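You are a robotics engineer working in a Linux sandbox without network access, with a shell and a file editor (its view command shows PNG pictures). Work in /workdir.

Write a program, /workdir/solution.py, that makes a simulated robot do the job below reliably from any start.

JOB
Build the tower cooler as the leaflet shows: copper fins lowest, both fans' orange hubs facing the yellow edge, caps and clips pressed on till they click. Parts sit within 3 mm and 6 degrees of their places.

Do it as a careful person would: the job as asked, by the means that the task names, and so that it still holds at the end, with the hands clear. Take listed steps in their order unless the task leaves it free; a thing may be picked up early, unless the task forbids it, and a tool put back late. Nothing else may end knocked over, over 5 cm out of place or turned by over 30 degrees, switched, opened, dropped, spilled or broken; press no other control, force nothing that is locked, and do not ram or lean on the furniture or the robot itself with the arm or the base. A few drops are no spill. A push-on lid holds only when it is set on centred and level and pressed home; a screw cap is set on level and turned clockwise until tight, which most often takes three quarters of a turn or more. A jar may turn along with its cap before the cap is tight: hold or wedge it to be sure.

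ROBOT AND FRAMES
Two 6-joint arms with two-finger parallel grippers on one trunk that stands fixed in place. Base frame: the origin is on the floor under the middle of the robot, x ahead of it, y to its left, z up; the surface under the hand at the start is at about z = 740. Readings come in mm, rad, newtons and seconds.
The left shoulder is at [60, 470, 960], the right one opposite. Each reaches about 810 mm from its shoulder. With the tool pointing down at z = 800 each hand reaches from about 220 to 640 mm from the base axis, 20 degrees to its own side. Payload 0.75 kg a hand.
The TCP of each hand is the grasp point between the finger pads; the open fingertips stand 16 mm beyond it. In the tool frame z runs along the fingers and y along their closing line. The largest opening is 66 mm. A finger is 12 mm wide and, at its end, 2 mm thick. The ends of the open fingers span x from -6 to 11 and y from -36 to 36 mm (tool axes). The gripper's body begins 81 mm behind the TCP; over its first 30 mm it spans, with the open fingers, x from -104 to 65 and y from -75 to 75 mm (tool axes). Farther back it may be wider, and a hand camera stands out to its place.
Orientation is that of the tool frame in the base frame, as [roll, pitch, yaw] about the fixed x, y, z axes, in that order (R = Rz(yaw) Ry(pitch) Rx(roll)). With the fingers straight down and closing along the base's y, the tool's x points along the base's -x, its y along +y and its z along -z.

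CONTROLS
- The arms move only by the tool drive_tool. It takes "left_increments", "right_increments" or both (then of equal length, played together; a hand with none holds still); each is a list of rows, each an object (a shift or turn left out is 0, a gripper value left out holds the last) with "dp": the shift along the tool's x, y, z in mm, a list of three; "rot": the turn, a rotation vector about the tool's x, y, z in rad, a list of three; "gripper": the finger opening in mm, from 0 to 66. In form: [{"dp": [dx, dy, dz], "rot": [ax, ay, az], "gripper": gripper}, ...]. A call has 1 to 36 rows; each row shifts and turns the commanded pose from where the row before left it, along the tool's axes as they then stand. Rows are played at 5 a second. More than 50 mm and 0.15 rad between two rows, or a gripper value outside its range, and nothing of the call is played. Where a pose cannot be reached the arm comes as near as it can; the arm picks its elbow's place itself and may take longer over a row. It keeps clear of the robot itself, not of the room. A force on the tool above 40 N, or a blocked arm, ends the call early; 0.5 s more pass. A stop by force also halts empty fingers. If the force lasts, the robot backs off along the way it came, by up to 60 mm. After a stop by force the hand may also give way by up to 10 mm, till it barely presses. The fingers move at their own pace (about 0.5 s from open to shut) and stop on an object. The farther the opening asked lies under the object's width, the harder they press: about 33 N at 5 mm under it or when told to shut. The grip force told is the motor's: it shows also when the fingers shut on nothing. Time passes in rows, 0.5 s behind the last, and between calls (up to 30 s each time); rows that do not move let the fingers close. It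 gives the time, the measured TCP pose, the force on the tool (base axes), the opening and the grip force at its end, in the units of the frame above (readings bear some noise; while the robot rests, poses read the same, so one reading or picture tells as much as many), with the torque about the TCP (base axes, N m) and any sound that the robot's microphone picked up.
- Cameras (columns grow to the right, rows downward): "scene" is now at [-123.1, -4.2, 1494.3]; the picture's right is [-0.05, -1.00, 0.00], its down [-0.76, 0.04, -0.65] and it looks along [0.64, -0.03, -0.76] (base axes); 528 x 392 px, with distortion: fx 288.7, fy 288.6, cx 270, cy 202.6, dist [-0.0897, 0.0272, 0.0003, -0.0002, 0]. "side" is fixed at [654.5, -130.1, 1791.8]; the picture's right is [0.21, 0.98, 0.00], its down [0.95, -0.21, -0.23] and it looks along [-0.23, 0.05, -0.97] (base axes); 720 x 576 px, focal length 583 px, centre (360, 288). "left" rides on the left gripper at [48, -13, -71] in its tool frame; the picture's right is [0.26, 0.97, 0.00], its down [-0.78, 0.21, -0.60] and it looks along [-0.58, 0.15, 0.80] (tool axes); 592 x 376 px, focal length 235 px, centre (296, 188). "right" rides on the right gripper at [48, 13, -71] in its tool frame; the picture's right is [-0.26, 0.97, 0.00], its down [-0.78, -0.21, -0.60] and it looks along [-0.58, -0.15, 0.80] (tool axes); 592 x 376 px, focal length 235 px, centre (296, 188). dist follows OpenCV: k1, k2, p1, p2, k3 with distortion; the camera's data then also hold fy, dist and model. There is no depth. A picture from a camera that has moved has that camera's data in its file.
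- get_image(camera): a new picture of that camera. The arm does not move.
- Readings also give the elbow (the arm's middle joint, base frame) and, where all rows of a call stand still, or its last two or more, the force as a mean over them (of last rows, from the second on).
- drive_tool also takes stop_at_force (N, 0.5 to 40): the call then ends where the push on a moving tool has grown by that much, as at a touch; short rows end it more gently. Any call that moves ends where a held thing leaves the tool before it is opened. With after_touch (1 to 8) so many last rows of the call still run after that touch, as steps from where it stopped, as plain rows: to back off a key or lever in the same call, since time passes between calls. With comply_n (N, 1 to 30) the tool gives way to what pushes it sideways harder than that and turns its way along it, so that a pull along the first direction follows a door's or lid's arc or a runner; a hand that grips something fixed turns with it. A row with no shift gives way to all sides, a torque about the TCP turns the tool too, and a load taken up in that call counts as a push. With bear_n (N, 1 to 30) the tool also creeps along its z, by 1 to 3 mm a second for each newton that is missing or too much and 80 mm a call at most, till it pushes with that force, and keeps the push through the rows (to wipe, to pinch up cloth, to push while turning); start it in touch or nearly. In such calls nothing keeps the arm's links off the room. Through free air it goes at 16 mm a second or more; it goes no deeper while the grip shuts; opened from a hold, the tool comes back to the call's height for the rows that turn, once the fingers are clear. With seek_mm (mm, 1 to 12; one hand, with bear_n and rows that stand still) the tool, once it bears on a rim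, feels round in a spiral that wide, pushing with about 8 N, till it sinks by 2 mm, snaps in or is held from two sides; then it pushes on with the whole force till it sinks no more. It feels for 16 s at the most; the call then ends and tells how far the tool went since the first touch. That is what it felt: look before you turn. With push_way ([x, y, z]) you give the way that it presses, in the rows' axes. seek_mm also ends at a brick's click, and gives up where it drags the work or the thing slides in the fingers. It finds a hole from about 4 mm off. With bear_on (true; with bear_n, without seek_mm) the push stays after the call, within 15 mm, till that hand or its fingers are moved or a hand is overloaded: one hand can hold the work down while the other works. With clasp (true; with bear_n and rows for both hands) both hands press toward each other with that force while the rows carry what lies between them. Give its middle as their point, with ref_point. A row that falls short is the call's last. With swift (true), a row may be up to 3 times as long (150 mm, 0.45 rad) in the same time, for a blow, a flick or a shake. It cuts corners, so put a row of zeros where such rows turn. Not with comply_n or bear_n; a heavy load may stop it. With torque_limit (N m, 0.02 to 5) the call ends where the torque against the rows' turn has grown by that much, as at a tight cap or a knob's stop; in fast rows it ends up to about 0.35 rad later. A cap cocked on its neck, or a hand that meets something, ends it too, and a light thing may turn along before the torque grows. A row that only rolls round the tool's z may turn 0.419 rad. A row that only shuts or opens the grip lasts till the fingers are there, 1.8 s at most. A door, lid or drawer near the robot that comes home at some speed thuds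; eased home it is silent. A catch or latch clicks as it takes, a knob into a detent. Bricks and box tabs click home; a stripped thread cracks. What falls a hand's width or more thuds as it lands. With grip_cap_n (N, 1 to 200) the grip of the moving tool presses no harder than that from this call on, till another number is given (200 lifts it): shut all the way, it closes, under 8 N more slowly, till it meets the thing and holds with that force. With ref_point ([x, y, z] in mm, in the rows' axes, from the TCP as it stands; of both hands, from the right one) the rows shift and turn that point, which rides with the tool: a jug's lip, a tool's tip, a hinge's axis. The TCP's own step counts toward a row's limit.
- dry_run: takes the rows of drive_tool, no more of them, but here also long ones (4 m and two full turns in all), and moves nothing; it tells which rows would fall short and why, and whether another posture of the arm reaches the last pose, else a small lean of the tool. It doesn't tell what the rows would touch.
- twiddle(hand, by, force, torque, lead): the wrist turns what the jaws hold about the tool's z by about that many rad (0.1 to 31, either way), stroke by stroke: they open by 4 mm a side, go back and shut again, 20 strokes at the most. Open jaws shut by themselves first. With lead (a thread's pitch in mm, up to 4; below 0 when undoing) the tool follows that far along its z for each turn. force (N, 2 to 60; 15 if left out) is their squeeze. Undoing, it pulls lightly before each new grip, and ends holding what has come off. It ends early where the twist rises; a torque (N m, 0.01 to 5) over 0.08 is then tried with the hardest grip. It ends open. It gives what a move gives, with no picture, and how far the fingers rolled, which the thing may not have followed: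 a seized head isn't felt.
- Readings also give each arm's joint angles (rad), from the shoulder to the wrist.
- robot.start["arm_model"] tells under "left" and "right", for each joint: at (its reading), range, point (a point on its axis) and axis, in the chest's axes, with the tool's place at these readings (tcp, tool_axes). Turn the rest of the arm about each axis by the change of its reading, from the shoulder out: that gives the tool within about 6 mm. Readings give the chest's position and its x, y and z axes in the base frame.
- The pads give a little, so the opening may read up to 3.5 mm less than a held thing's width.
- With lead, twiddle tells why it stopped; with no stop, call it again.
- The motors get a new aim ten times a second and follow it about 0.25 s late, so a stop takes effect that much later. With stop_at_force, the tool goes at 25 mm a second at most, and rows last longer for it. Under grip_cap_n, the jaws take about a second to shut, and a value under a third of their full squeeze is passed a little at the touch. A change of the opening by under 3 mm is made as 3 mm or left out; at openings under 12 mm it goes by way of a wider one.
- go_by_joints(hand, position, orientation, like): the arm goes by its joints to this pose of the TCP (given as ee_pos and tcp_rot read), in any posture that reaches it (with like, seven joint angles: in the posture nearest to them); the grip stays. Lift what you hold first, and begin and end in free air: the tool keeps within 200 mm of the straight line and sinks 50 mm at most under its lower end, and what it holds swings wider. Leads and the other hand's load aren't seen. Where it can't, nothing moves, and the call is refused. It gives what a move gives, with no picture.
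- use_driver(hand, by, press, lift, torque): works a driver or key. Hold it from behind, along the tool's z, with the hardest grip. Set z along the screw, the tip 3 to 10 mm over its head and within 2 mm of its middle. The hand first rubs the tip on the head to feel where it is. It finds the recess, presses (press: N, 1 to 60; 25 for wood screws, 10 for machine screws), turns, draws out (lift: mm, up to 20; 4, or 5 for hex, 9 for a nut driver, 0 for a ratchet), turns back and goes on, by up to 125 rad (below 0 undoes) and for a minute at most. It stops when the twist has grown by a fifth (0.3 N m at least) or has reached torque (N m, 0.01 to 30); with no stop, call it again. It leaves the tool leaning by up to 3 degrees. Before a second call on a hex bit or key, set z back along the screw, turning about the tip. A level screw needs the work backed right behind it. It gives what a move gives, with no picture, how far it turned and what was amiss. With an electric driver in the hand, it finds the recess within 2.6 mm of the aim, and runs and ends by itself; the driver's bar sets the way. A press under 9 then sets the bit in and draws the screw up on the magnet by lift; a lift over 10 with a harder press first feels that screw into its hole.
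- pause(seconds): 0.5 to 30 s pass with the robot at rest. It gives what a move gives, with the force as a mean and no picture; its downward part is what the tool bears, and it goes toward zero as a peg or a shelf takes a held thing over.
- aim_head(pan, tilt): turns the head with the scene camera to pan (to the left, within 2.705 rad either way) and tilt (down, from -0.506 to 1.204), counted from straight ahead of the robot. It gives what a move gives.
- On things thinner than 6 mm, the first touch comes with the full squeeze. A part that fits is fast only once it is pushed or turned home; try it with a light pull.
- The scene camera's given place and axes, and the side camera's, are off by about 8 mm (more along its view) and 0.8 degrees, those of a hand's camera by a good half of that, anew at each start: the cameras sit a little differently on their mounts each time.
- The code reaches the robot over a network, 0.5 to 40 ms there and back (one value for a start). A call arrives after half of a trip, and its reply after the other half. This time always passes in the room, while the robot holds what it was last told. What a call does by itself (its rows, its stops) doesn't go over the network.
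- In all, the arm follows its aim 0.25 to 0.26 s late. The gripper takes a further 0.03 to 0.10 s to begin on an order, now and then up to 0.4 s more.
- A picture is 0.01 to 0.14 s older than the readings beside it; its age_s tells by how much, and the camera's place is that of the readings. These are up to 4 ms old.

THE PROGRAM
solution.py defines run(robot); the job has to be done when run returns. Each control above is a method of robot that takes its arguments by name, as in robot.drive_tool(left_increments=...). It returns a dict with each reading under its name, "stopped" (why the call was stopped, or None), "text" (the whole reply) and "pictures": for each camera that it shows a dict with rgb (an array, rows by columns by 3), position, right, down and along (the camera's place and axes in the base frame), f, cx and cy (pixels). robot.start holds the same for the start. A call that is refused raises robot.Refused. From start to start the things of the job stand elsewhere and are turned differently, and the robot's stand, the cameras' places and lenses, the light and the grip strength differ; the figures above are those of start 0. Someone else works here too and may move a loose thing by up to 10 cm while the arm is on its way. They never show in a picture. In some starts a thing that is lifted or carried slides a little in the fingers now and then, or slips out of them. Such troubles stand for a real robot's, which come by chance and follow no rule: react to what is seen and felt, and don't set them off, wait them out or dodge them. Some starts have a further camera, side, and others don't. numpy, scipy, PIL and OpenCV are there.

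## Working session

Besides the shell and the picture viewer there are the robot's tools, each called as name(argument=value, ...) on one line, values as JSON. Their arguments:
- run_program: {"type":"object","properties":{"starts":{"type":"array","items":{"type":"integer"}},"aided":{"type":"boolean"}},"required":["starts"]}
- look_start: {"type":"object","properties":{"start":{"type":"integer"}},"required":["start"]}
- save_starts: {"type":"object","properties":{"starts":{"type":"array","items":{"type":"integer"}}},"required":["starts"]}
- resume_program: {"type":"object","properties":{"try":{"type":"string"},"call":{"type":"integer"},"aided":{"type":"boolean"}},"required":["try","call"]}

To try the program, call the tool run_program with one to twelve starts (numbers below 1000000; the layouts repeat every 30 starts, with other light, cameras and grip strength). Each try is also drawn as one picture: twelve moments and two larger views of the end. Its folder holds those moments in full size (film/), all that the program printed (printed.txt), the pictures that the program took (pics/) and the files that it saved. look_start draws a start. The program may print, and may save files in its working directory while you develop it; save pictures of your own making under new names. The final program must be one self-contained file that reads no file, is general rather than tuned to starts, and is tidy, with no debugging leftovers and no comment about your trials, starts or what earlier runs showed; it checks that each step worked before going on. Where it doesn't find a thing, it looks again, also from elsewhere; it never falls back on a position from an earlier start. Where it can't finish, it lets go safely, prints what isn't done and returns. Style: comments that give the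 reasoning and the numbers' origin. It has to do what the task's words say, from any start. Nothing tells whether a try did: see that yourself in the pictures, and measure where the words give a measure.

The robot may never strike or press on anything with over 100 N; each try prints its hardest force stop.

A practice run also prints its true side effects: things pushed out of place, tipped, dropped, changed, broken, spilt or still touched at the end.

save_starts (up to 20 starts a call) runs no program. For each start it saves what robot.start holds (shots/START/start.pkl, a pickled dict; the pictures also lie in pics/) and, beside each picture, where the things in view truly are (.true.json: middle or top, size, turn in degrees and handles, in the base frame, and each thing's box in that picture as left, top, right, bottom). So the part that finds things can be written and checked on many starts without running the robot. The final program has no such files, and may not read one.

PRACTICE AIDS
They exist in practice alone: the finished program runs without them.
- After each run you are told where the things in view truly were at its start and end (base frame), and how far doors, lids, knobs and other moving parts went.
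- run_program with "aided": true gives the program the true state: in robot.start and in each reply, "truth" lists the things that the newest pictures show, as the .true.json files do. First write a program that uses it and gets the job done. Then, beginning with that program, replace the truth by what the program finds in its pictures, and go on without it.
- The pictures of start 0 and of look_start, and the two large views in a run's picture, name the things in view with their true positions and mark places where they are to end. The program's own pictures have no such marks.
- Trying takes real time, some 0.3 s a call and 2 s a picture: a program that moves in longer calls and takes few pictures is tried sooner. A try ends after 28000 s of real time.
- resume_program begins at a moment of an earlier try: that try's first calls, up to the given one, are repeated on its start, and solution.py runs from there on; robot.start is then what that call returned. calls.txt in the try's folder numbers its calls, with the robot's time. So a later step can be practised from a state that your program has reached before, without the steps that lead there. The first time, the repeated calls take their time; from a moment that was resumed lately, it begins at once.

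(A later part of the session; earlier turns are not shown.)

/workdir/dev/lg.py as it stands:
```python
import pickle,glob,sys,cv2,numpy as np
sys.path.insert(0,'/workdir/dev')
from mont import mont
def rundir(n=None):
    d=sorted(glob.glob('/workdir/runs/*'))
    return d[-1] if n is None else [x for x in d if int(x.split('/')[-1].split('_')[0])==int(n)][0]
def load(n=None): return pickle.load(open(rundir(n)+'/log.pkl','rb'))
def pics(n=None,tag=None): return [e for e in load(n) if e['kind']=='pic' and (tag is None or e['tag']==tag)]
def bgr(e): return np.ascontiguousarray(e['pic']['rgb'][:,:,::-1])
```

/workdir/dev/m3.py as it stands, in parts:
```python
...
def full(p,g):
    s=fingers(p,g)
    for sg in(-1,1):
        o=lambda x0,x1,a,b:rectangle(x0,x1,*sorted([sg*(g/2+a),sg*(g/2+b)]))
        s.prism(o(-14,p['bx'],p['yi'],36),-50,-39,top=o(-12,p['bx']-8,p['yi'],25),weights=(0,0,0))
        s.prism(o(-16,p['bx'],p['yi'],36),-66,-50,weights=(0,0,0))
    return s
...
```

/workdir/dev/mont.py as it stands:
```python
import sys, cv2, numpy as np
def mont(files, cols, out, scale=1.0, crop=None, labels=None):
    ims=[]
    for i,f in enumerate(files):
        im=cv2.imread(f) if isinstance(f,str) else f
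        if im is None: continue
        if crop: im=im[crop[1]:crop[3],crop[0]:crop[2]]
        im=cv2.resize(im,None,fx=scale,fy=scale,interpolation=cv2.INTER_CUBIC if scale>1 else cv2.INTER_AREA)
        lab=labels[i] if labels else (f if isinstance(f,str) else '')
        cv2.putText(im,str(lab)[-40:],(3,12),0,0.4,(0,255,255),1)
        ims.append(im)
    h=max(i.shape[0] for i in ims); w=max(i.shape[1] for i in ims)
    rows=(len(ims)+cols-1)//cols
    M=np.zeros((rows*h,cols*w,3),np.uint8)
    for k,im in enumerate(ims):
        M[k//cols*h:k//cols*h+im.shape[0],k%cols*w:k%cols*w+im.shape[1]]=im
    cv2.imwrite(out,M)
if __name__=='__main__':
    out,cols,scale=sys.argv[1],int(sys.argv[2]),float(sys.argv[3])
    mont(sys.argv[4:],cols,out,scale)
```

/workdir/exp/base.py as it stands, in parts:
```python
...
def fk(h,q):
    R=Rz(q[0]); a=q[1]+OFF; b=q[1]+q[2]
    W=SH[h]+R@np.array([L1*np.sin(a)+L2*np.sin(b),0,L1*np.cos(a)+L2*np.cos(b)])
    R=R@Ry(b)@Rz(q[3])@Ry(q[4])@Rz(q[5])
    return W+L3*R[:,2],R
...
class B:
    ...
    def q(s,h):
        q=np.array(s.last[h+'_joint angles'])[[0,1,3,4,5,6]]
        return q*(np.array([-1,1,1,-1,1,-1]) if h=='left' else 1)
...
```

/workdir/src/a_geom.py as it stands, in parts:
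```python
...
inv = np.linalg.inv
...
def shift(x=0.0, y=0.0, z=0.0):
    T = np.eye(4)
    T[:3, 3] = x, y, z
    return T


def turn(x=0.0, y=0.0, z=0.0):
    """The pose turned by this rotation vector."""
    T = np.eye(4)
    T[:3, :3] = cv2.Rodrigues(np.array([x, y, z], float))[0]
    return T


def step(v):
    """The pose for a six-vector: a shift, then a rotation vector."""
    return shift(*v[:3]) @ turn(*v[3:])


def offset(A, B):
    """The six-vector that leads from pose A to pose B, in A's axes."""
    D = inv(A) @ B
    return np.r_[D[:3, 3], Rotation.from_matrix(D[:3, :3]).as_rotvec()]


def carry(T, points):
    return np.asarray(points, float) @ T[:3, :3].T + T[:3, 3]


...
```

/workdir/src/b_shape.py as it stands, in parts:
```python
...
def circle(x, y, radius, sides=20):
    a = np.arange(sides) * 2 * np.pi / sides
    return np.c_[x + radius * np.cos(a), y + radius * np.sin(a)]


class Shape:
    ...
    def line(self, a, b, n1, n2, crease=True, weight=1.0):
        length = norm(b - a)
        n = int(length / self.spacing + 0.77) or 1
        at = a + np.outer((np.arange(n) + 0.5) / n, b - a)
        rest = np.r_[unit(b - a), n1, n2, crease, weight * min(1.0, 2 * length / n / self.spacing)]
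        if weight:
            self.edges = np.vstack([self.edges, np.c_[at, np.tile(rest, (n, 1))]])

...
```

```bash
cd /workdir && cat > dev/c2.py <<'EOF'
import pickle
exec(open('/workdir/src/a_geom.py').read())
from scipy.optimize import least_squares
np.set_printoptions(precision=2,suppress=True,linewidth=200)
L1,L2,L3,OFF=305.85,300.0,199.75,0.19596
SH={'left':np.array([60,470,960.]),'right':np.array([60,-470,960.])}
def frames(h,q):
    A=shift(*SH[h])@turn(z=q[0]); B=A@turn(y=q[1]+OFF); C=B@shift(z=L1)@turn(y=q[2]-OFF); D=C@turn(z=q[3]); E=D@shift(z=L2)@turn(y=q[4]); F=E@turn(z=q[5])
    return [A,B,C,D,E,F,F@shift(z=L3)]
AX=[2,1,1,2,1,2]
def gravity(h,q):
    F=frames(h,q); pts=[(1,carry(F[1],[0,0,L1*.6]),0.6),(3,carry(F[3],[0,0,L2*.5]),0.5),(5,carry(F[5],[0,0,80]),0.6)]
    return np.array([sum(np.cross(p-F[j][:3,3],[0,0,-9.81e-3*m])@F[j][:3,AX[j]] for k,p,m in pts if k>=j) for j in range(6)])
def qof(h,r): return np.array(r)[[0,1,3,4,5,6]]*(np.array([-1,1,1,-1,1,-1]) if h=='left' else 1)
if __name__=='__main__':
  D=[d for d in pickle.load(open('/workdir/dev/cal.pkl','rb')) if d['share']>0.75]
  for d in D: d['qr']=qof(d['h'],d['qr']); d['g']=gravity(d['h'],d['qr'])
  print(len(D),'fk check',np.abs([offset(d['tool'],frames(d['h'],d['qr'])[-1]) for d in D]).max(0))
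  for use in ('o','om','omg','omgb','omgbs'):
    print('---',use)
    for st in (0,6,16,24):
      for h in SH:
        E=[d for d in D if d['st']==st and d['h']==h]
        def res(x,raw=False):
            r=[]
            for d in E:
                cam=shift(*x[24:27]*('s' in use))@frames(h,d['qr']+(x[:6]+x[12:18]*d['g']*('g' in use)+x[18:24]*d['s']*('b' in use))*1e-3)[-1]@d['mount']@step(x[6:12]*[1,1,1,1e-3,1e-3,1e-3]*('m' in use))
                e=offset(d['O'],cam@inv(d['true_cam'])@d['O'])
                if raw: r.append(e*[1,1,1,57.3,57.3,57.3]); continue
                C=inv(d['info']+np.eye(6)*1e-3)*.3+np.diag(np.array([.4,.4,.4,.002,.002,.003])**2)
                r.append(np.linalg.cholesky(inv(C)).T@e)
            return np.array(r) if raw else np.r_[np.concatenate(r),x/np.r_[[60]*6,[1]*3,[8]*3,[20]*6,[5]*6,[4]*3]]
        x=least_squares(res,np.zeros(27),loss='soft_l1').x
        print(st,h[0],len(E),'rms',np.sqrt((res(x,True)**2).mean(0)),'o',x[:6].round(0),*(['m',x[6:12].round(1)] if use=='omg' else []),*(['g',x[12:18].round(1)] if use=='omg' else []),*(['b',x[18:24].round(1)] if use=='omgb' else []),*(['s',x[24:].round(1)] if 's' in use else []))
EOF
time python dev/c2.py
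```

```text
185 fk check [0.76 0.79 0.94 0.   0.   0.  ]
--- o
0 l 24 rms [2.   1.6  0.64 0.25 0.41 0.15] o [ -6. -12.  23. -10. -45.  99.]
0 r 24 rms [0.88 0.95 0.92 0.58 0.24 0.17] o [  2. -10.  17.   4. -28.  21.]
6 l 24 rms [0.67 0.68 0.7  0.24 0.27 0.11] o [ -3.  -8.  21.  -4. -34. -84.]
6 r 24 rms [0.89 0.7  0.91 0.25 0.32 0.16] o [-31.  10. -20.  61.  39. -10.]
16 l 24 rms [0.43 0.75 0.35 0.31 0.21 0.12] o [ -12.    6.   -7.   27.    2. -117.]
16 r 17 rms [0.73 0.99 0.74 0.24 0.11 0.21] o [ -1. -18.  22.  39. -47.  26.]
24 l 24 rms [0.79 1.25 0.53 0.26 0.33 0.16] o [-14.  -7.  15.  16. -38.   1.]
24 r 24 rms [0.46 0.48 0.76 0.27 0.42 0.14] o [ -3.   1.   3.   2.  -1. -36.]
--- om
0 l 24 rms [1.33 1.72 0.89 0.23 0.23 0.12] o [ -7. -20.  28. -10. -47.  96.]
0 r 24 rms [0.63 1.   0.97 0.4  0.18 0.13] o [  2. -19.  22.   5. -28.  21.]
6 l 24 rms [0.59 0.54 0.85 0.19 0.19 0.1 ] o [ -3. -13.  21.  -4. -33. -84.]
6 r 24 rms [0.5  0.58 0.67 0.21 0.23 0.15] o [-31.   9. -17.  61.  35.  -9.]
16 l 24 rms [0.3  0.38 0.39 0.22 0.13 0.08] o [ -11.    3.   -7.   27.    3. -116.]
16 r 17 rms [0.62 0.75 0.84 0.24 0.1  0.21] o [ -1. -20.  20.  40. -42.  29.]
24 l 24 rms [0.65 1.19 0.69 0.2  0.32 0.13] o [-15.  -8.  14.  16. -35.  -0.]
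24 r 24 rms [0.41 0.47 0.71 0.22 0.43 0.13] o [ -4.   0.   1.   2.   1. -37.]
--- omg
0 l 24 rms [0.75 1.38 0.5  0.32 0.24 0.13] o [ -6. -38.   5. -11. -45. 100.] m [ 0.4 -2.3  3.5  6.1 -1.5 -1.2] g [-0.   1.9 11.7  5.8 14.5  0. ]
0 r 24 rms [0.47 0.96 0.93 0.4  0.19 0.13] o [  2. -22.   0.   5. -29.  21.] m [-0.1 -0.4  2.2  5.2  1.6  1.8] g [-0.   0.4  9.8  4.4 -5.1  0. ]
6 l 24 rms [0.44 0.53 0.62 0.19 0.19 0.1 ] o [ -3. -20.  13.  -4. -33. -83.] m [ 0.1 -0.7  1.6  3.4 -1.  -2.3] g [-0.   1.2  4.2  3.  -5.8  0. ]
6 r 24 rms [0.45 0.5  0.57 0.2  0.24 0.15] o [-30.  16. -12.  61.  32.  -9.] m [-0.1  2.3 -1.8  4.6  1.7  1.3] g [  0.   -0.9  -0.9  16.5 -15.9   0. ]
16 l 24 rms [0.29 0.37 0.37 0.22 0.13 0.08] o [ -11.    1.   -3.   26.    2. -116.] m [-0.2 -0.1  0.7  3.7 -0.8 -1.2] g [-0.   0.3 -1.1 -2.9 -4.3  0. ]
16 r 17 rms [0.49 0.62 0.44 0.2  0.13 0.22] o [ -1. -31.  30.  41. -41.  27.] m [ 0.5 -1.8  1.7 -1.4 -1.6 -2.5] g [  0.    1.6  -3.7  -2.8 -13.    0. ]
24 l 24 rms [0.43 1.13 0.39 0.18 0.3  0.12] o [-15. -12.  15.  16. -33.  -1.] m [ 0.  -0.5  0.8  1.  -2.6 -1.9] g [ -0.    1.   -0.6  -1.1 -22.1   0. ]
24 r 24 rms [0.41 0.47 0.69 0.21 0.41 0.13] o [ -4.   4.  -3.   2.   3. -37.] m [-0.3 -0.1  1.3  2.7 -0.3  0.2] g [ 0.  -0.9  1.3  2.2  9.5  0. ]
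--- omgb
0 l 24 rms [0.73 1.38 0.51 0.32 0.24 0.13] o [ -6. -38.   4. -11. -45. 100.] b [ 0.  -0.1  0.1  0.2  0.2 -0.6]
0 r 24 rms [0.35 0.98 0.88 0.4  0.19 0.13] o [  2. -22.   3.   5. -29.  21.] b [-0.1  0.4  0.7 -0.   0.3 -0.5]
6 l 24 rms [0.42 0.52 0.6  0.19 0.19 0.1 ] o [ -3. -20.  14.  -4. -33. -83.] b [ 0.   0.1 -0.  -0.3 -0.5 -0.1]
6 r 24 rms [0.41 0.48 0.53 0.21 0.24 0.15] o [-30.  19. -23.  61.  30.  -9.] b [ 0.  -0.4 -0.2  0.1 -0.3  0.2]
16 l 24 rms [0.28 0.34 0.32 0.22 0.13 0.08] o [ -11.    2.   -4.   26.    3. -116.] b [-0.  -0.1  0.2  0.1  0.4 -0. ]
16 r 17 rms [0.46 0.62 0.42 0.2  0.14 0.22] o [ -1. -31.  32.  41. -41.  27.] b [-0.   0.1 -0.  -0.1  0.2  0.8]
24 l 24 rms [0.42 1.14 0.38 0.18 0.3  0.12] o [-15. -13.  17.  16. -33.  -1.] b [-0.1  0.3  0.  -0.1  0.   0.1]
24 r 24 rms [0.35 0.46 0.67 0.21 0.41 0.13] o [ -4.   3.  -2.   2.   3. -37.] b [-0.1 -0.1 -0.3  0.2  0.2 -0.6]
--- omgbs
0 l 24 rms [0.29 0.31 0.39 0.18 0.16 0.07] o [  2.  -4.   8.  -9. -27. 104.] s [-8.2  1.4 -4.5]
0 r 24 rms [0.25 0.46 0.68 0.4  0.22 0.13] o [ -4. -11.  17.   6. -12.  16.] s [-5.1  0.2 -4.9]
6 l 24 rms [0.31 0.34 0.56 0.18 0.19 0.1 ] o [  3.  -6.  -7.  -4. -32. -79.] s [-3.5 -1.2  1.7]
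6 r 24 rms [0.43 0.47 0.54 0.19 0.23 0.13] o [-20.   9. -12.  61.  25.   0.] s [ 5.4 -2.5  2.1]
16 l 24 rms [0.24 0.31 0.32 0.22 0.13 0.08] o [  -8.    8.  -15.   26.   -3. -113.] s [-1.2 -1.3  2.2]
16 r 17 rms [0.43 0.34 0.3  0.17 0.13 0.23] o [-11. -21.  32.  41. -28.  18.] s [-6.1 -0.3 -4.8]
24 l 24 rms [0.36 0.28 0.35 0.2  0.31 0.1 ] o [ -6.   0. -15.  16. -18.   8.] s [-6.  -1.1 -4.1]
24 r 24 rms [0.35 0.46 0.68 0.21 0.4  0.13] o [ -3.   7.  -4.   2.   5. -37.] s [-0.4 -0.4 -0.2]
real	1m27.035s
user	1m25.512s
sys	0m0.127s
```

```bash
cd /workdir && cat > dev/c3.py <<'EOF'
exec(open('/workdir/dev/c2.py').read().split("if __name__")[0])
import cv2
rows=[]
for st in (0,6,16,24):
    log=pickle.load(open(f'/workdir/runs/007_start{st}/log.pkl','rb'))
    for h in SH:
        E=[e for e in log if e['kind']=='pic' and e['tag']=='cal' and e['cam']==h]
        P=[]
        for a,b in zip(E[::2],E[1::2]):
            ea,eb=[(qof(h,e['last'][h+'_joint angles'])-e['q'])*1e3 for e in(a,b)]
            P.append(np.r_[(ea+eb)/2,(eb-ea)/2*a['s'],gravity(h,a['q']),a['q']])
        P=np.array(P); rows.append(P)
        print(st,h[0],'centre',P[:,:6].mean(0).round(1),'sd',P[:,:6].std(0).round(1),'half',P[:,6:12].mean(0).round(1),'sd',P[:,6:12].std(0).round(1))
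A=np.vstack(rows)
for j in range(6):
    X=np.c_[np.ones(len(A)),A[:,12+j]]
    for k,n in ((j,'centre'),(6+j,'half')):
        c=np.linalg.lstsq(X,A[:,k],rcond=None)[0]; print(j,n,c,'res',(A[:,k]-X@c).std().round(2),'grange',A[:,12+j].min().round(2),A[:,12+j].max().round(2))
im=np.full((600,1500,3),255,np.uint8); cols=[(255,0,0),(255,120,0),(0,150,0),(0,220,0),(0,0,255),(0,140,255),(0,0,0),(128,128,128)]
for i,j in enumerate((1,2,4)):
    g=A[:,12+j]; 
    for r,P in enumerate(rows):
        for p in P:
            x=int(i*500+20+460*(p[12+j]-g.min())/(np.ptp(g)))
            for sg in(-1,1): cv2.circle(im,(x,int(350-7*(p[j]+sg*p[6+j]))),3,cols[r],-1 if sg>0 else 1)
cv2.line(im,(0,350),(1500,350),(0,0,0)); cv2.imwrite('/workdir/v/c3.png',im)
EOF
python dev/c3.py; sed -i "s/for use in ('o','om','omg','omgb','omgbs'):/for use in sys.argv[1:]:/; s/^import pickle/import pickle,sys/; s/if use=='omg' else \[\]),\*(\['g'/if 'm' in use else []),*(['g'/" dev/c2.py; python dev/c2.py os oms
```

```text
0 l centre [ 1.9  4.8 -2.7 -8.7  1.9  7.6] sd [0.9 6.6 6.  7.8 4.7 6.6] half [ 3.3 10.6  7.2  1.2 -0.1  6.8] sd [1.7 1.8 3.  4.1 2.1 4.6]
0 r centre [ -0.7  16.9 -12.2  -2.3   9.6   0.2] sd [1.3 5.  6.4 3.1 4.8 2.3] half [ 3.  11.2  8.3  3.3  2.2  4.7] sd [1.4 1.8 2.4 2.  2.9 2.5]
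6 l centre [  1.9   6.3  -0.5 -10.9   3.4   7.8] sd [2.  2.4 4.2 7.  2.7 6.3] half [ 2.4 10.8  6.1  2.4  1.7  6.1] sd [1.5 1.5 2.4 1.6 2.  2.2]
6 r centre [-1.2  9.6 -0.9  6.1  0.2 -2.8] sd [1.3 4.1 4.4 3.5 3.7 3.2] half [ 4.7 10.8  6.3  1.7  1.5  5.3] sd [1.5 2.2 1.6 1.3 2.  2.5]
16 l centre [  2.7   9.    0.5 -13.1   0.5   4.1] sd [1.8 4.4 6.3 3.2 3.7 3.8] half [ 3.5 10.9  6.5  1.9  1.9  5.3] sd [1.5 1.6 2.6 1.6 2.  1.8]
16 r centre [  2.3   7.1   0.2 -13.2   3.3   4.6] sd [1.8 5.5 5.1 3.2 4.  4.5] half [ 3.3 10.3  5.6  2.   2.3  3.6] sd [1.4 2.2 3.4 1.5 3.8 2. ]
24 l centre [-0.7  2.6  0.5  3.7  1.7 -1.5] sd [3.3 4.  4.5 6.1 3.6 5.2] half [3.  9.6 7.9 2.8 1.3 5. ] sd [2.2 1.9 2.6 1.9 1.9 2.1]
24 r centre [-0.2  9.3 -6.3  5.4  6.8 -0.6] sd [ 1.5  5.1 12.2  2.2  7.9  3.4] half [ 4.2 12.2  5.5  2.2  1.5  4.5] sd [1.3 2.1 3.5 1.5 1.9 1.2]
0 centre [0.77 0.  ] res 2.37 grange 0.0 0.0
0 half [3.42 0.  ] res 1.71 grange 0.0 0.0
1 centre [-15.13   4.66] res 4.12 grange 1.54 6.41
1 half [6.59 0.85] res 1.84 grange 1.54 6.41
2 centre [ 79.74 -34.16] res 7.08 grange 2.14 2.6
2 half [3.6  1.27] res 2.92 grange 2.14 2.6
3 centre [ -4.12 -55.25] res 9.23 grange -0.03 0.02
3 half [  2.2  -34.96] res 2.2 grange -0.03 0.02
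4 centre [3.19 4.97] res 5.52 grange -0.05 0.24
4 half [1.24 6.47] res 2.46 grange -0.05 0.24
5 centre [ 2.42 -0.  ] res 6.05 grange -0.0 0.0
5 half [ 5.16 -0.  ] res 2.7 grange -0.0 0.0
185 fk check [0.76 0.79 0.94 0.   0.   0.  ]
--- os
0 l 24 rms [0.64 0.68 0.46 0.23 0.28 0.09] o [  5.   0. -12.  -9. -26. 108.] s [-9.3  0.2 -4.3]
0 r 24 rms [0.58 0.44 0.85 0.57 0.24 0.15] o [ -4.  -1.  -7.   5. -15.  15.] s [-5.   0.6 -2.7]
6 l 24 rms [0.43 0.45 0.61 0.24 0.27 0.1 ] o [  3.   2.   1.  -4. -25. -79.] s [-4.7 -0.8 -0.6]
6 r 24 rms [0.49 0.89 0.88 0.23 0.3  0.14] o [-18.   8.   1.  62.  19.   1.] s [ 6.3 -3.5  5.6]
16 l 24 rms [0.42 0.54 0.38 0.3  0.22 0.1 ] o [  -8.    8.   -7.   28.   -1. -113.] s [-1.8 -1.7  1.3]
16 r 17 rms [0.42 0.38 0.53 0.22 0.14 0.23] o [-12.  -9.   1.  40. -36.  17.] s [-7.1  0.3 -1.8]
24 l 24 rms [0.49 0.58 0.37 0.28 0.33 0.12] o [ -4.   0.  -6.  16. -25.  11.] s [-6.  -2.1 -2.7]
24 r 24 rms [0.46 0.48 0.72 0.27 0.42 0.14] o [ -3.  -7.   5.   2.   5. -36.] s [ 0.8  1.1 -3.4]
--- oms
0 l 24 rms [0.31 0.35 0.45 0.2  0.16 0.07] o [  2.  -5.  -7. -10. -28. 104.] m [ 0.2  0.3  0.6  5.2 -2.2 -1.3] s [-7.9  1.3 -4.4]
0 r 24 rms [0.4  0.39 0.81 0.4  0.22 0.13] o [ -4.  -7.  -2.   6. -17.  16.] m [-0.1  0.6  0.9  5.6  1.5  1.7] s [-4.9  0.4 -3.2]
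6 l 24 rms [0.36 0.38 0.67 0.19 0.19 0.1 ] o [  2.  -2.  10.  -4. -33. -80.] m [ 0.1 -0.7  1.6  2.8 -0.9 -2. ] s [-3.7 -0.4  2.2]
6 r 24 rms [0.43 0.56 0.66 0.19 0.22 0.13] o [-21.   3.  -1.  61.  25.  -0.] m [0.  0.4 0.7 4.3 1.7 1. ] s [ 5.2 -2.4  3.1]
16 l 24 rms [0.25 0.34 0.37 0.22 0.13 0.08] o [  -8.    5.   -5.   26.   -1. -113.] m [-0.1 -0.   0.7  3.8 -0.8 -1.6] s [-1.2 -1.3  1.4]
16 r 17 rms [0.42 0.35 0.49 0.16 0.15 0.23] o [-12.  -8.   2.  41. -38.  17.] m [ 0.3 -0.5  1.2  1.1 -0.9 -1.6] s [-7.1 -0.2 -0.1]
24 l 24 rms [0.39 0.28 0.35 0.22 0.32 0.1 ] o [ -5.   2. -11.  16. -21.   8.] m [-0.2 -0.9  1.6  0.7 -2.3 -0.9] s [-6.6 -1.1 -1.5]
24 r 24 rms [0.4  0.48 0.68 0.22 0.42 0.13] o [ -3.  -7.   3.   2.   7. -37.] m [-0.3  0.7  0.2  2.8 -0.2  0.3] s [ 0.9  0.7 -3.5]
```

View /workdir/v/c3.png

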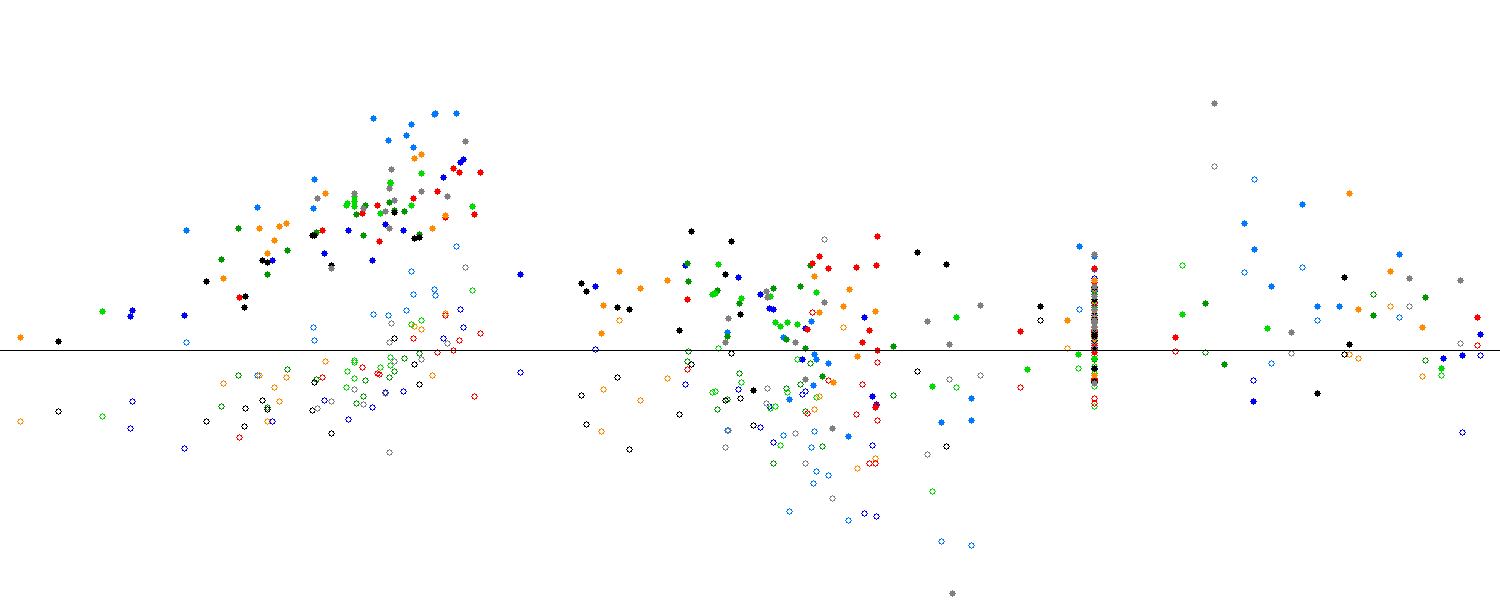

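```bash
cd /workdir
python - <<'EOF'
import pickle,sys,numpy as np
sys.path.insert(0,'dev'); from mont import mont
for s in range(0,30,3):
    d=pickle.load(open(f'shots/{s}/start.pkl','rb')); print(s,d['left_ee_pos'],d['left_tcp_rot'],d['right_ee_pos'],d['right_tcp_rot'])
ims=[]
for st,idx in ((0,(30,36)),(6,(6,34)),(16,(10,36)),(24,(28,40))):
    L=[e for e in pickle.load(open(f'runs/007_start{st}/log.pkl','rb')) if e['kind']=='pic' and e['tag']=='cal']
    ims+=[np.ascontiguousarray(L[min(i,len(L)-1)]['pic']['rgb'][:,:,::-1]) for i in idx]
d=pickle.load(open('shots/5/start.pkl','rb')); ims.append(np.ascontiguousarray(d['pictures']['right']['rgb'][:,:,::-1]))
mont(ims,3,'v/a.png',1)
EOF
```

```text
0 [344.4, 74.9, 1011.1] [3.122, -0.013, 3.138] [343.7, -326.8, 995.5] [-3.133, -0.016, -3.138]
3 [262.4, 123.2, 1071.2] [3.126, -0.011, 3.14] [332.3, -119.1, 1037.8] [-3.124, -0.014, -3.138]
6 [333.8, 114.6, 1009.9] [3.124, -0.012, 3.138] [261.8, -124.1, 1073.2] [-3.124, -0.009, -3.136]
9 [349.8, 42.1, 954.6] [3.121, -0.014, 3.136] [451.0, -392.4, 1016.6] [-3.138, -0.021, -3.14]
12 [276.9, 84.6, 1077.8] [3.122, -0.012, 3.138] [364.7, -202.7, 998.1] [-3.128, -0.016, -3.138]
15 [369.6, 193.9, 1002.6] [3.127, -0.016, 3.138] [336.7, -103.7, 992.0] [-3.126, -0.014, -3.136]
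18 [278.2, 80.0, 1065.1] [3.123, -0.01, 3.138] [271.4, -100.5, 1073.2] [-3.122, -0.011, -3.138]
21 [338.3, 101.1, 989.1] [3.124, -0.012, 3.138] [327.7, -130.9, 1052.7] [-3.129, -0.014, -3.135]
24 [409.4, 256.7, 1036.2] [3.131, -0.017, 3.14] [274.9, -90.2, 1060.6] [-3.124, -0.01, -3.138]
27 [393.3, 138.3, 956.3] [3.124, -0.016, 3.136] [307.3, -174.8, 1083.8] [-3.126, -0.011, -3.138]
```

View /workdir/v/a.png

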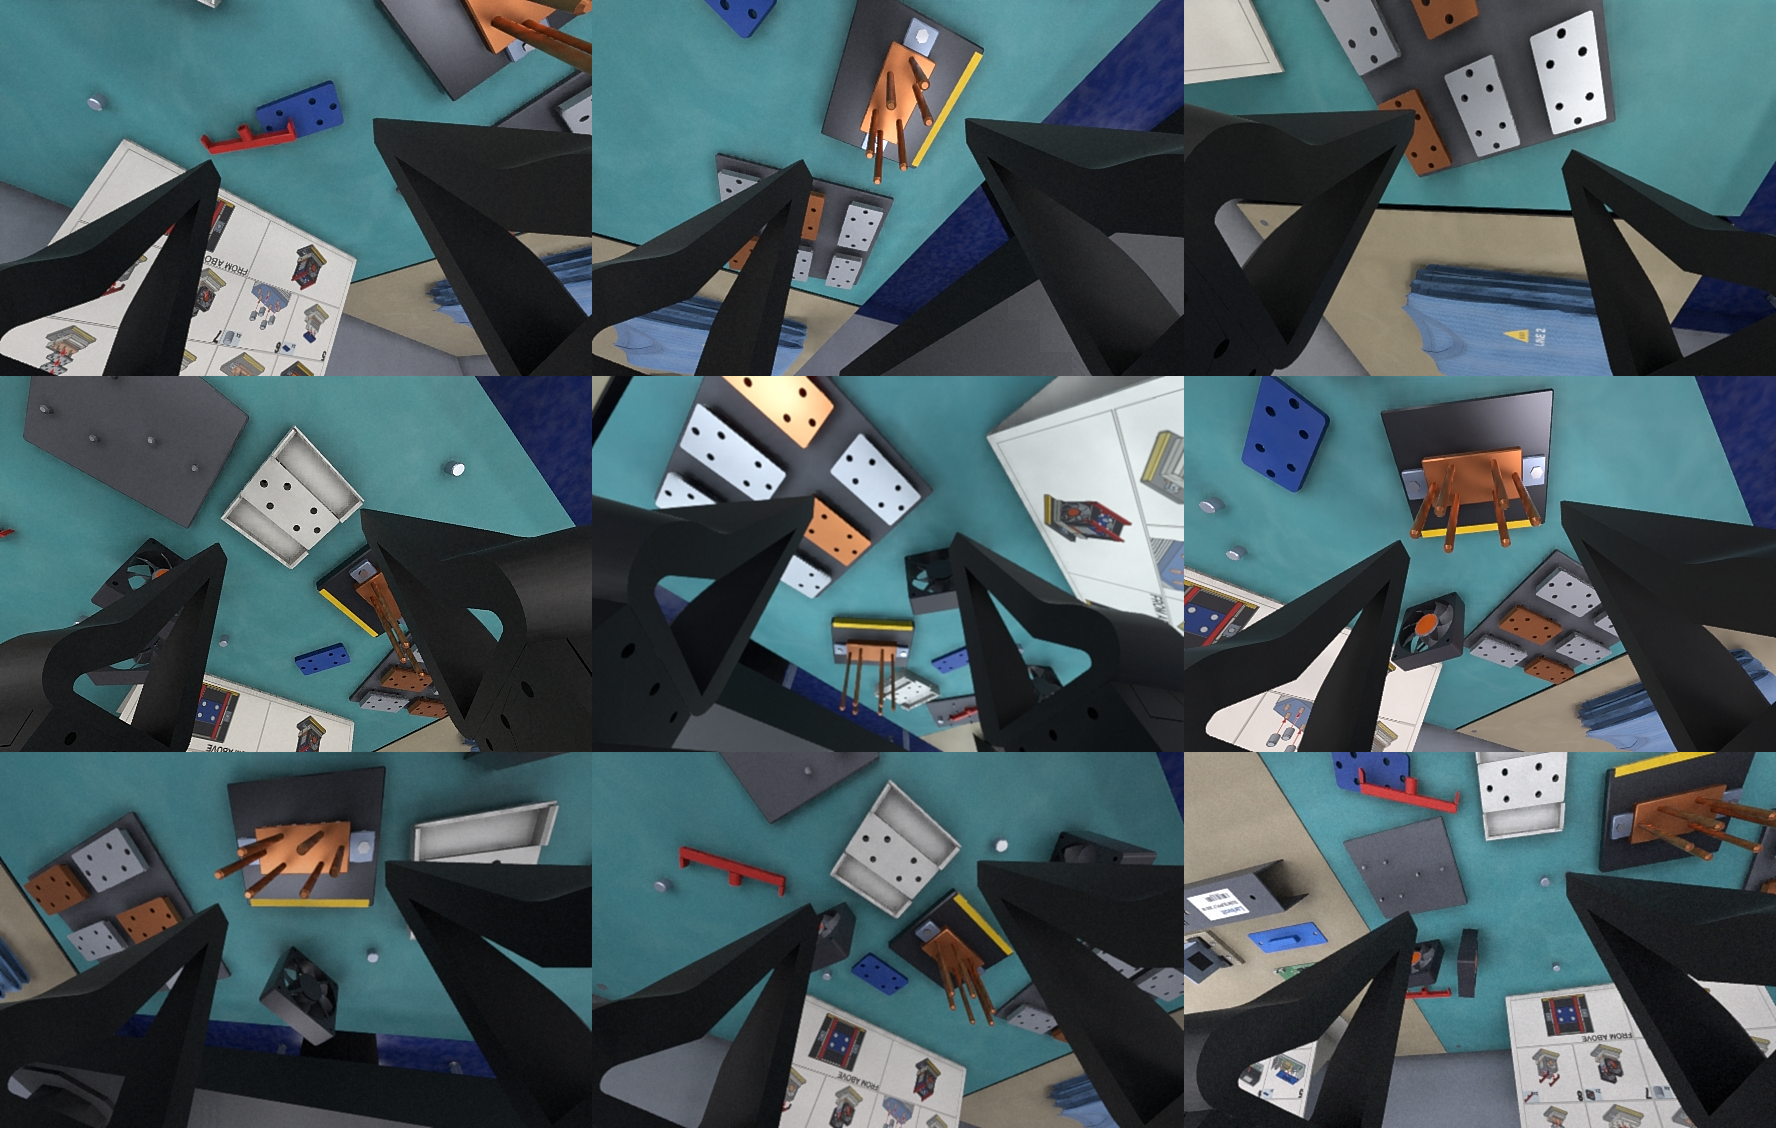

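```bash
cd /workdir && cat > dev/r1.py <<'EOF'
import json,glob,pickle
exec(open('/workdir/dev/c2.py').read().split("if __name__")[0])
NAME={'cooler core':'core','fan cradle':'cradle','copper fin pack':'copper','aluminium fin pack':'aluminium','top cover':'cover','cooler fan':'fan','pipe cap':'cap','fan clip':'clip'}
def layout(s):
    T=[]
    for f in glob.glob(f'/workdir/shots/{s}/**/*.true.json',recursive=True):
        d=json.load(open(f)); L=d if isinstance(d,list) else d.get('things',d)
        for t in L:
            if not any(u['name']==t['name'] and norm(np.array(u['centre'])-t['centre'])<5 for u in T): T.append(t)
    return T
def need(p,dirs,h,lim=590):
    # least pitch
    for th in range(0,61,5):
        for a in dirs:
            w=np.array(p)+215*np.array([np.sin(th*DEG)*np.cos(a),np.sin(th*DEG)*np.sin(a),np.cos(th*DEG)])
            if norm(w-SH[h])<lim: return th
    return 99
if __name__=='__main__':
  for s in range(30):
    o=[]
    for t in layout(s):
        k=NAME.get(t['name'])
        if not k: continue
        y=t['yaw']*DEG; c=np.array(t['centre'],float); z=t['foot_top_z'][1]-5; ax=np.array([np.cos(y),np.sin(y),0]); p=np.r_[c[:2],z]
        if k=='clip': y+=np.pi/2; ax=np.array([np.cos(y),np.sin(y),0])
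        D=[y,y+np.pi]
        if k in('cap','core'): D=np.arange(0,6.28,.1)
        th=min(need(p,D,h) for h in SH)
        if th:
            th2=min(need(p+e*ax*(40 if k=='clip' else 30),D,h) for h in SH for e in(-1,1)); th3=min(need(p,np.arange(0,6.28,.1),h) for h in SH)
            o.append(f'{k[:4]}:{th}'+(f'/{th2}/{th3}' if th>30 and k not in('cap','core') else ''))
    print(s,len([t for t in layout(s) if t['name'] in NAME]),' '.join(o))
EOF
python dev/r1.py; python - <<'EOF'
import sys; sys.argv=['x']
exec(open('/workdir/dev/r1.py').read().split("if __name__=='__main__':\n  for s")[0])
for t in layout(0): print({k:v for k,v in t.items() if k in('name','centre','size','yaw','tilt','foot_top_z')})
EOF
```

```text
0 16 cove:30 fan:20 cap:30
1 16 core:30 cove:15 cap:5 cap:20
2 16 core:10 cove:99/99/40 cap:25 clip:99/99/20
3 16 core:30 cove:15 cap:15 cap:10 cap:10
4 16 core:15 fan:15 cap:20 cap:10
5 16 cap:30 cap:20
6 16 core:5 alum:10 cove:30 fan:99/99/20 cap:30 cap:25
7 16 copp:5 alum:25 cove:20 fan:30 fan:99/99/5 clip:99/99/35
8 16 cap:5
9 16 core:5 alum:25 cove:99/60/30 fan:5 cap:15 cap:5
10 16 core:10 alum:10 fan:5 cap:10 cap:5 cap:20
11 16 core:5 cove:25 fan:20 fan:45/35/40 cap:30 cap:20
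12 16 core:15 cove:99/60/15 fan:45/35/20 fan:5 cap:25 clip:15
13 16 crad:50/40/30
14 16 core:5 fan:25 cap:10 cap:5
15 16 fan:40/30/25 clip:99/99/25
16 16 fan:15 cap:15
17 16 core:5 alum:20 cove:30 cap:15
18 16 cove:99/35/15 fan:25 fan:30 cap:15 cap:10 cap:35
19 16 cap:20
20 16 core:20 cap:20
21 16 core:15 alum:5 cove:10 fan:25 cap:25
22 16 core:20 alum:15 cove:30 fan:99/99/15 cap:5 cap:20 clip:20
23 16 core:25 cap:15
24 16 core:10 cove:35/25/20 cap:20
25 16 core:10 cove:10 fan:40/30/40
26 16 core:5 crad:99/45/35 fan:30 cap:5 cap:15
27 16 core:25 fan:20 cap:15
28 16 core:10 cove:10 cap:10 clip:25
29 16 cove:30 cap:20 cap:20
{'name': 'cooler core', 'centre': [403.0, -77.0, 796.0], 'size': [130.0, 110.0, 112.0], 'yaw': -84.0, 'tilt': 0, 'foot_top_z': [740.0, 852.0]}
{'name': 'fan cradle', 'centre': [518.0, -254.0, 751.0], 'size': [88.0, 102.0, 22.0], 'yaw': -66.0, 'tilt': 0, 'foot_top_z': [740.0, 762.0]}
{'name': 'copper fin pack', 'centre': [432.0, 110.0, 759.0], 'size': [80.0, 44.0, 8.0], 'yaw': -79.0, 'tilt': 0, 'foot_top_z': [755.0, 763.0]}
{'name': 'copper fin pack', 'centre': [485.0, 231.0, 759.0], 'size': [80.0, 44.0, 8.0], 'yaw': -79.0, 'tilt': 0, 'foot_top_z': [755.0, 763.0]}
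{'name': 'aluminium fin pack', 'centre': [338.0, 202.0, 759.0], 'size': [80.0, 44.0, 8.0], 'yaw': -79.0, 'tilt': 0, 'foot_top_z': [755.0, 763.0]}
{'name': 'aluminium fin pack', 'centre': [506.0, 125.0, 759.0], 'size': [80.0, 44.0, 8.0], 'yaw': -79.0, 'tilt': 0, 'foot_top_z': [755.0, 763.0]}
{'name': 'aluminium fin pack', 'centre': [359.0, 96.0, 759.0], 'size': [80.0, 44.0, 8.0], 'yaw': -79.0, 'tilt': 0, 'foot_top_z': [755.0, 763.0]}
{'name': 'aluminium fin pack', 'centre': [411.0, 216.0, 759.0], 'size': [80.0, 44.0, 8.0], 'yaw': -79.0, 'tilt': 0, 'foot_top_z': [755.0, 763.0]}
{'name': 'top cover', 'centre': [566.0, -87.0, 744.0], 'size': [80.0, 44.0, 8.0], 'yaw': 158.0, 'tilt': 0, 'foot_top_z': [740.0, 748.0]}
{'name': 'cooler fan', 'centre': [311.0, -354.0, 780.0], 'size': [80.0, 25.0, 80.0], 'yaw': -81.0, 'tilt': 0, 'foot_top_z': [740.0, 820.0]}
{'name': 'cooler fan', 'centre': [697.0, -383.0, 780.0], 'size': [80.0, 25.0, 80.0], 'yaw': -149.0, 'tilt': 0, 'foot_top_z': [740.0, 820.0]}
{'name': 'pipe cap', 'centre': [460.0, -477.0, 754.0], 'size': [12.0, 12.0, 12.0], 'yaw': -30.0, 'tilt': 0, 'foot_top_z': [748.0, 760.0]}
{'name': 'pipe cap', 'centre': [699.0, -233.0, 746.0], 'size': [12.0, 12.0, 12.0], 'yaw': 47.0, 'tilt': 0, 'foot_top_z': [740.0, 752.0]}
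{'name': 'pipe cap', 'centre': [387.0, -494.0, 746.0], 'size': [12.0, 12.0, 12.0], 'yaw': -125.0, 'tilt': 0, 'foot_top_z': [740.0, 752.0]}
{'name': 'pipe cap', 'centre': [360.0, -434.0, 746.0], 'size': [12.0, 12.0, 12.0], 'yaw': -169.0, 'tilt': 0, 'foot_top_z': [740.0, 752.0]}
{'name': 'fan clip', 'centre': [461.0, -392.0, 754.0], 'size': [12.0, 103.0, 24.0], 'yaw': 172.0, 'tilt': 96, 'foot_top_z': [747.0, 761.0]}
```

```bash
cd /workdir && cat > dev/c4.py <<'EOF'
exec(open('/workdir/dev/c2.py').read().split("if __name__")[0])
def jac(h,q):
    F=frames(h,q); p=F[-1][:3,3]
    return np.array([np.r_[np.cross(F[j][:3,AX[j]],p-F[j][:3,3])*1e-3,F[j][:3,AX[j]]] for j in range(6)]).T
names={}
for st in (0,6,16,24):
    log=pickle.load(open(f'/workdir/runs/007_start{st}/log.pkl','rb'))
    for e in log:
        for t in e.get('truth') or []: names.setdefault(t['name'],t)
    for h in SH:
        E=[e for e in log if e['kind']=='pic' and e['tag']=='cal' and e['cam']==h]; A=[];B=[];C=[]
        for a,b in zip(E[::2],E[1::2]):
            qa,qb=[qof(h,e['last'][h+'_joint angles']) for e in(a,b)]
            ta,tb=[jac(h,a['q']).T@np.r_[e['last'][h+'_force'],e['last'][h+'_torque']] for e in(a,b)]
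            A.append((qb-qa)*a['s']); B.append((tb-ta)*a['s']); C.append((ta+tb)/2)
        A=np.array(A);B=np.array(B)
        print(st,h,'kp',B.sum(0)/A.sum(0),'fric',B.mean(0)/2,'sd',B.std(0)/2,'mean',np.mean(C,0))
for n,t in names.items(): print(n,t['centre'],t['size'],t['yaw'],t['tilt'])
EOF
python dev/c4.py; python - <<'EOF'
import sys; sys.path.insert(0,'/workdir/dev')
from lg import *
P=pics(6); print([(i,e['cam'],e['tag'],e['last'][e['cam']+'_gripper_width'] if e['cam'] in('left','right') else '') for i,e in enumerate(P) if e['tag']])
EOF
```

```text
0 left kp [   -3.81    22.74   101.4     14.14 -2097.55     5.23] fric [-0.01  0.24  0.73  0.02  0.17  0.04] sd [0.14 0.5  0.38 0.06 0.55 0.02] mean [ 0.01  0.2   0.07  0.01 -0.03  0.01]
0 right kp [-10.37   8.56 117.72  13.21  36.23   5.6 ] fric [-0.03  0.1   0.98  0.04  0.08  0.03] sd [0.18 0.47 0.47 0.06 0.75 0.02] mean [-0.04  0.17  0.13 -0.02  0.04 -0.01]
6 left kp [-10.7    6.2  135.89   3.74 154.49   5.31] fric [-0.03  0.07  0.83  0.01  0.26  0.03] sd [0.15 0.4  0.44 0.06 0.59 0.02] mean [ 0.03  0.13  0.06  0.01 -0.   -0.01]
6 right kp [ 25.55  21.36  97.13  30.99 -53.56   7.72] fric [ 0.12  0.23  0.62  0.05 -0.08  0.04] sd [0.2  0.39 0.45 0.09 0.53 0.02] mean [ 0.04  0.12 -0.1   0.02 -0.14  0.  ]
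16 left kp [ 20.16  14.12 133.12   8.02   1.3    7.13] fric [0.07 0.15 0.86 0.02 0.   0.04] sd [0.21 0.49 0.45 0.08 0.76 0.02] mean [-0.05  0.15 -0.02 -0.02 -0.1   0.  ]
16 right kp [ -1.82  35.94 100.33   5.9   -4.13   8.6 ] fric [-0.01  0.37  0.56  0.01 -0.01  0.03] sd [0.15 0.29 0.35 0.05 0.42 0.02] mean [-0.01  0.17  0.04 -0.01 -0.06  0.  ]
24 left kp [ 20.81   8.65 108.82  11.7   15.82   5.9 ] fric [0.06 0.08 0.86 0.03 0.02 0.03] sd [0.15 0.35 0.34 0.06 0.59 0.02] mean [-0.06  0.11  0.   -0.02 -0.05  0.  ]
24 right kp [   7.49   -4.25  175.17    9.63 -159.33    6.17] fric [ 0.03 -0.05  0.96  0.02 -0.25  0.03] sd [0.18 0.41 0.48 0.07 0.72 0.01] mean [-0.07  0.21  0.12 -0.03  0.03  0.  ]
cooler core [403.0, -77.0, 796.0] [130.0, 110.0, 112.0] -84.0 0
fan cradle [518.0, -254.0, 751.0] [88.0, 102.0, 22.0] -66.0 0
copper fin pack [432.0, 110.0, 759.0] [80.0, 44.0, 8.0] -79.0 0
aluminium fin pack [338.0, 202.0, 759.0] [80.0, 44.0, 8.0] -79.0 0
top cover [566.0, -87.0, 744.0] [80.0, 44.0, 8.0] 158.0 0
cooler fan [311.0, -354.0, 780.0] [80.0, 25.0, 80.0] -81.0 0
pipe cap [460.0, -477.0, 754.0] [12.0, 12.0, 12.0] -30.0 0
fan clip [461.0, -392.0, 754.0] [12.0, 103.0, 24.0] 172.0 96
[(0, 'right', 'finger', 66.0), (1, 'right', 'finger', 55.0), (2, 'right', 'finger', 44.0), (3, 'right', 'finger', 33.0), (4, 'right', 'finger', 22.0), (5, 'right', 'finger', 12.0), (6, 'right', 'finger', 0.0), (7, 'right', 'fan cradle', 66.0), (8, 'right', 'fan cradle', 66.0), (9, 'right', 'fan cradle', 66.0), (10, 'right', 'fan cradle', 66.0), (11, 'right', 'fan cradle', 66.0), (12, 'right', 'fan cradle', 66.0), (13, 'right', 'fan cradle', 66.0), (14, 'right', 'fan cradle', 66.0), (15, 'right', 'fan clip', 66.0), (16, 'right', 'fan clip', 66.0), (17, 'right', 'fan clip', 66.0), (18, 'right', 'fan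 clip', 66.0), (19, 'right', 'fan clip', 66.0), (20, 'right', 'fan clip', 66.0), (21, 'right', 'cooler fan', 66.0), (22, 'right', 'cooler fan', 66.0), (23, 'right', 'cooler fan', 66.0), (24, 'right', 'cooler fan', 66.0), (25, 'right', 'cooler fan', 66.0), (26, 'right', 'cooler fan', 66.0), (29, 'right', 'core', 66.0), (30, 'right', 'core', 66.0), (31, 'right', 'core', 66.0), (32, 'right', 'core', 66.0), (33, 'right', 'core', 66.0), (34, 'right', 'core', 66.0), (35, 'right', 'core', 66.0), (36, 'right', 'core', 66.0), (37, 'right', 'core', 66.0), (38, 'right', 'core', 66.0), (39, 'left', 'finger', 66.0), (40, 'left', 'finger', 55.0), (41, 'left', 'finger', 44.0), (42, 'left', 'finger', 33.0), (43, 'left', 'finger', 22.0), (44, 'left', 'finger', 12.0), (45, 'left', 'finger', 0.0), (46, 'left', 'pack', 66.0), (47, 'left', 'pack', 66.0), (48, 'left', 'pack', 66.0), (49, 'left', 'pack', 66.0), (50, 'left', 'pack', 66.0), (51, 'left', 'pack', 66.0), (52, 'right', 'hand', 66.0), (53, 'right', 'hand', 66.0), (54, 'right', 'hand', 66.0), (55, 'right', 'hand', 66.0)]
```

```bash
cd /workdir && python - <<'EOF'
import sys; sys.path.insert(0,'/workdir/dev')
from lg import *
P=pics(6)
def g(e): return (255*(bgr(e)/255.)**0.55).astype(np.uint8)
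mont([bgr(P[0]),bgr(P[6])]+[g(P[i]) for i in (52,53,54,55)],3,'v/a.png',1)
for i in (52,53,54,55): print(P[i]['last']['left_ee_pos'],P[i]['last']['left_tcp_rot'],P[i]['last']['left_gripper_width'],P[i]['pic']['position'],P[i]['pic']['along'])
EOF
```

```text
[380.8, 93.8, 962.6] [-3.14, 0.002, -3.135] 66.0 [ 339.5 -176.  1005.4] [ 0.3408  0.9378 -0.0662]
[381.5, 92.4, 962.4] [-3.138, -0.002, -2.344] 66.0 [ 339.8 -175.8 1005.5] [ 0.3408  0.9379 -0.0655]
[381.4, 92.5, 962.2] [-3.142, -0.002, -1.571] 66.0 [ 340.  -175.5 1005.7] [ 0.3408  0.9379 -0.0647]
[381.4, 91.4, 962.3] [3.14, 0.005, 1.581] 66.0 [ 340.3 -175.  1006.2] [ 0.3405  0.9382 -0.0627]
```

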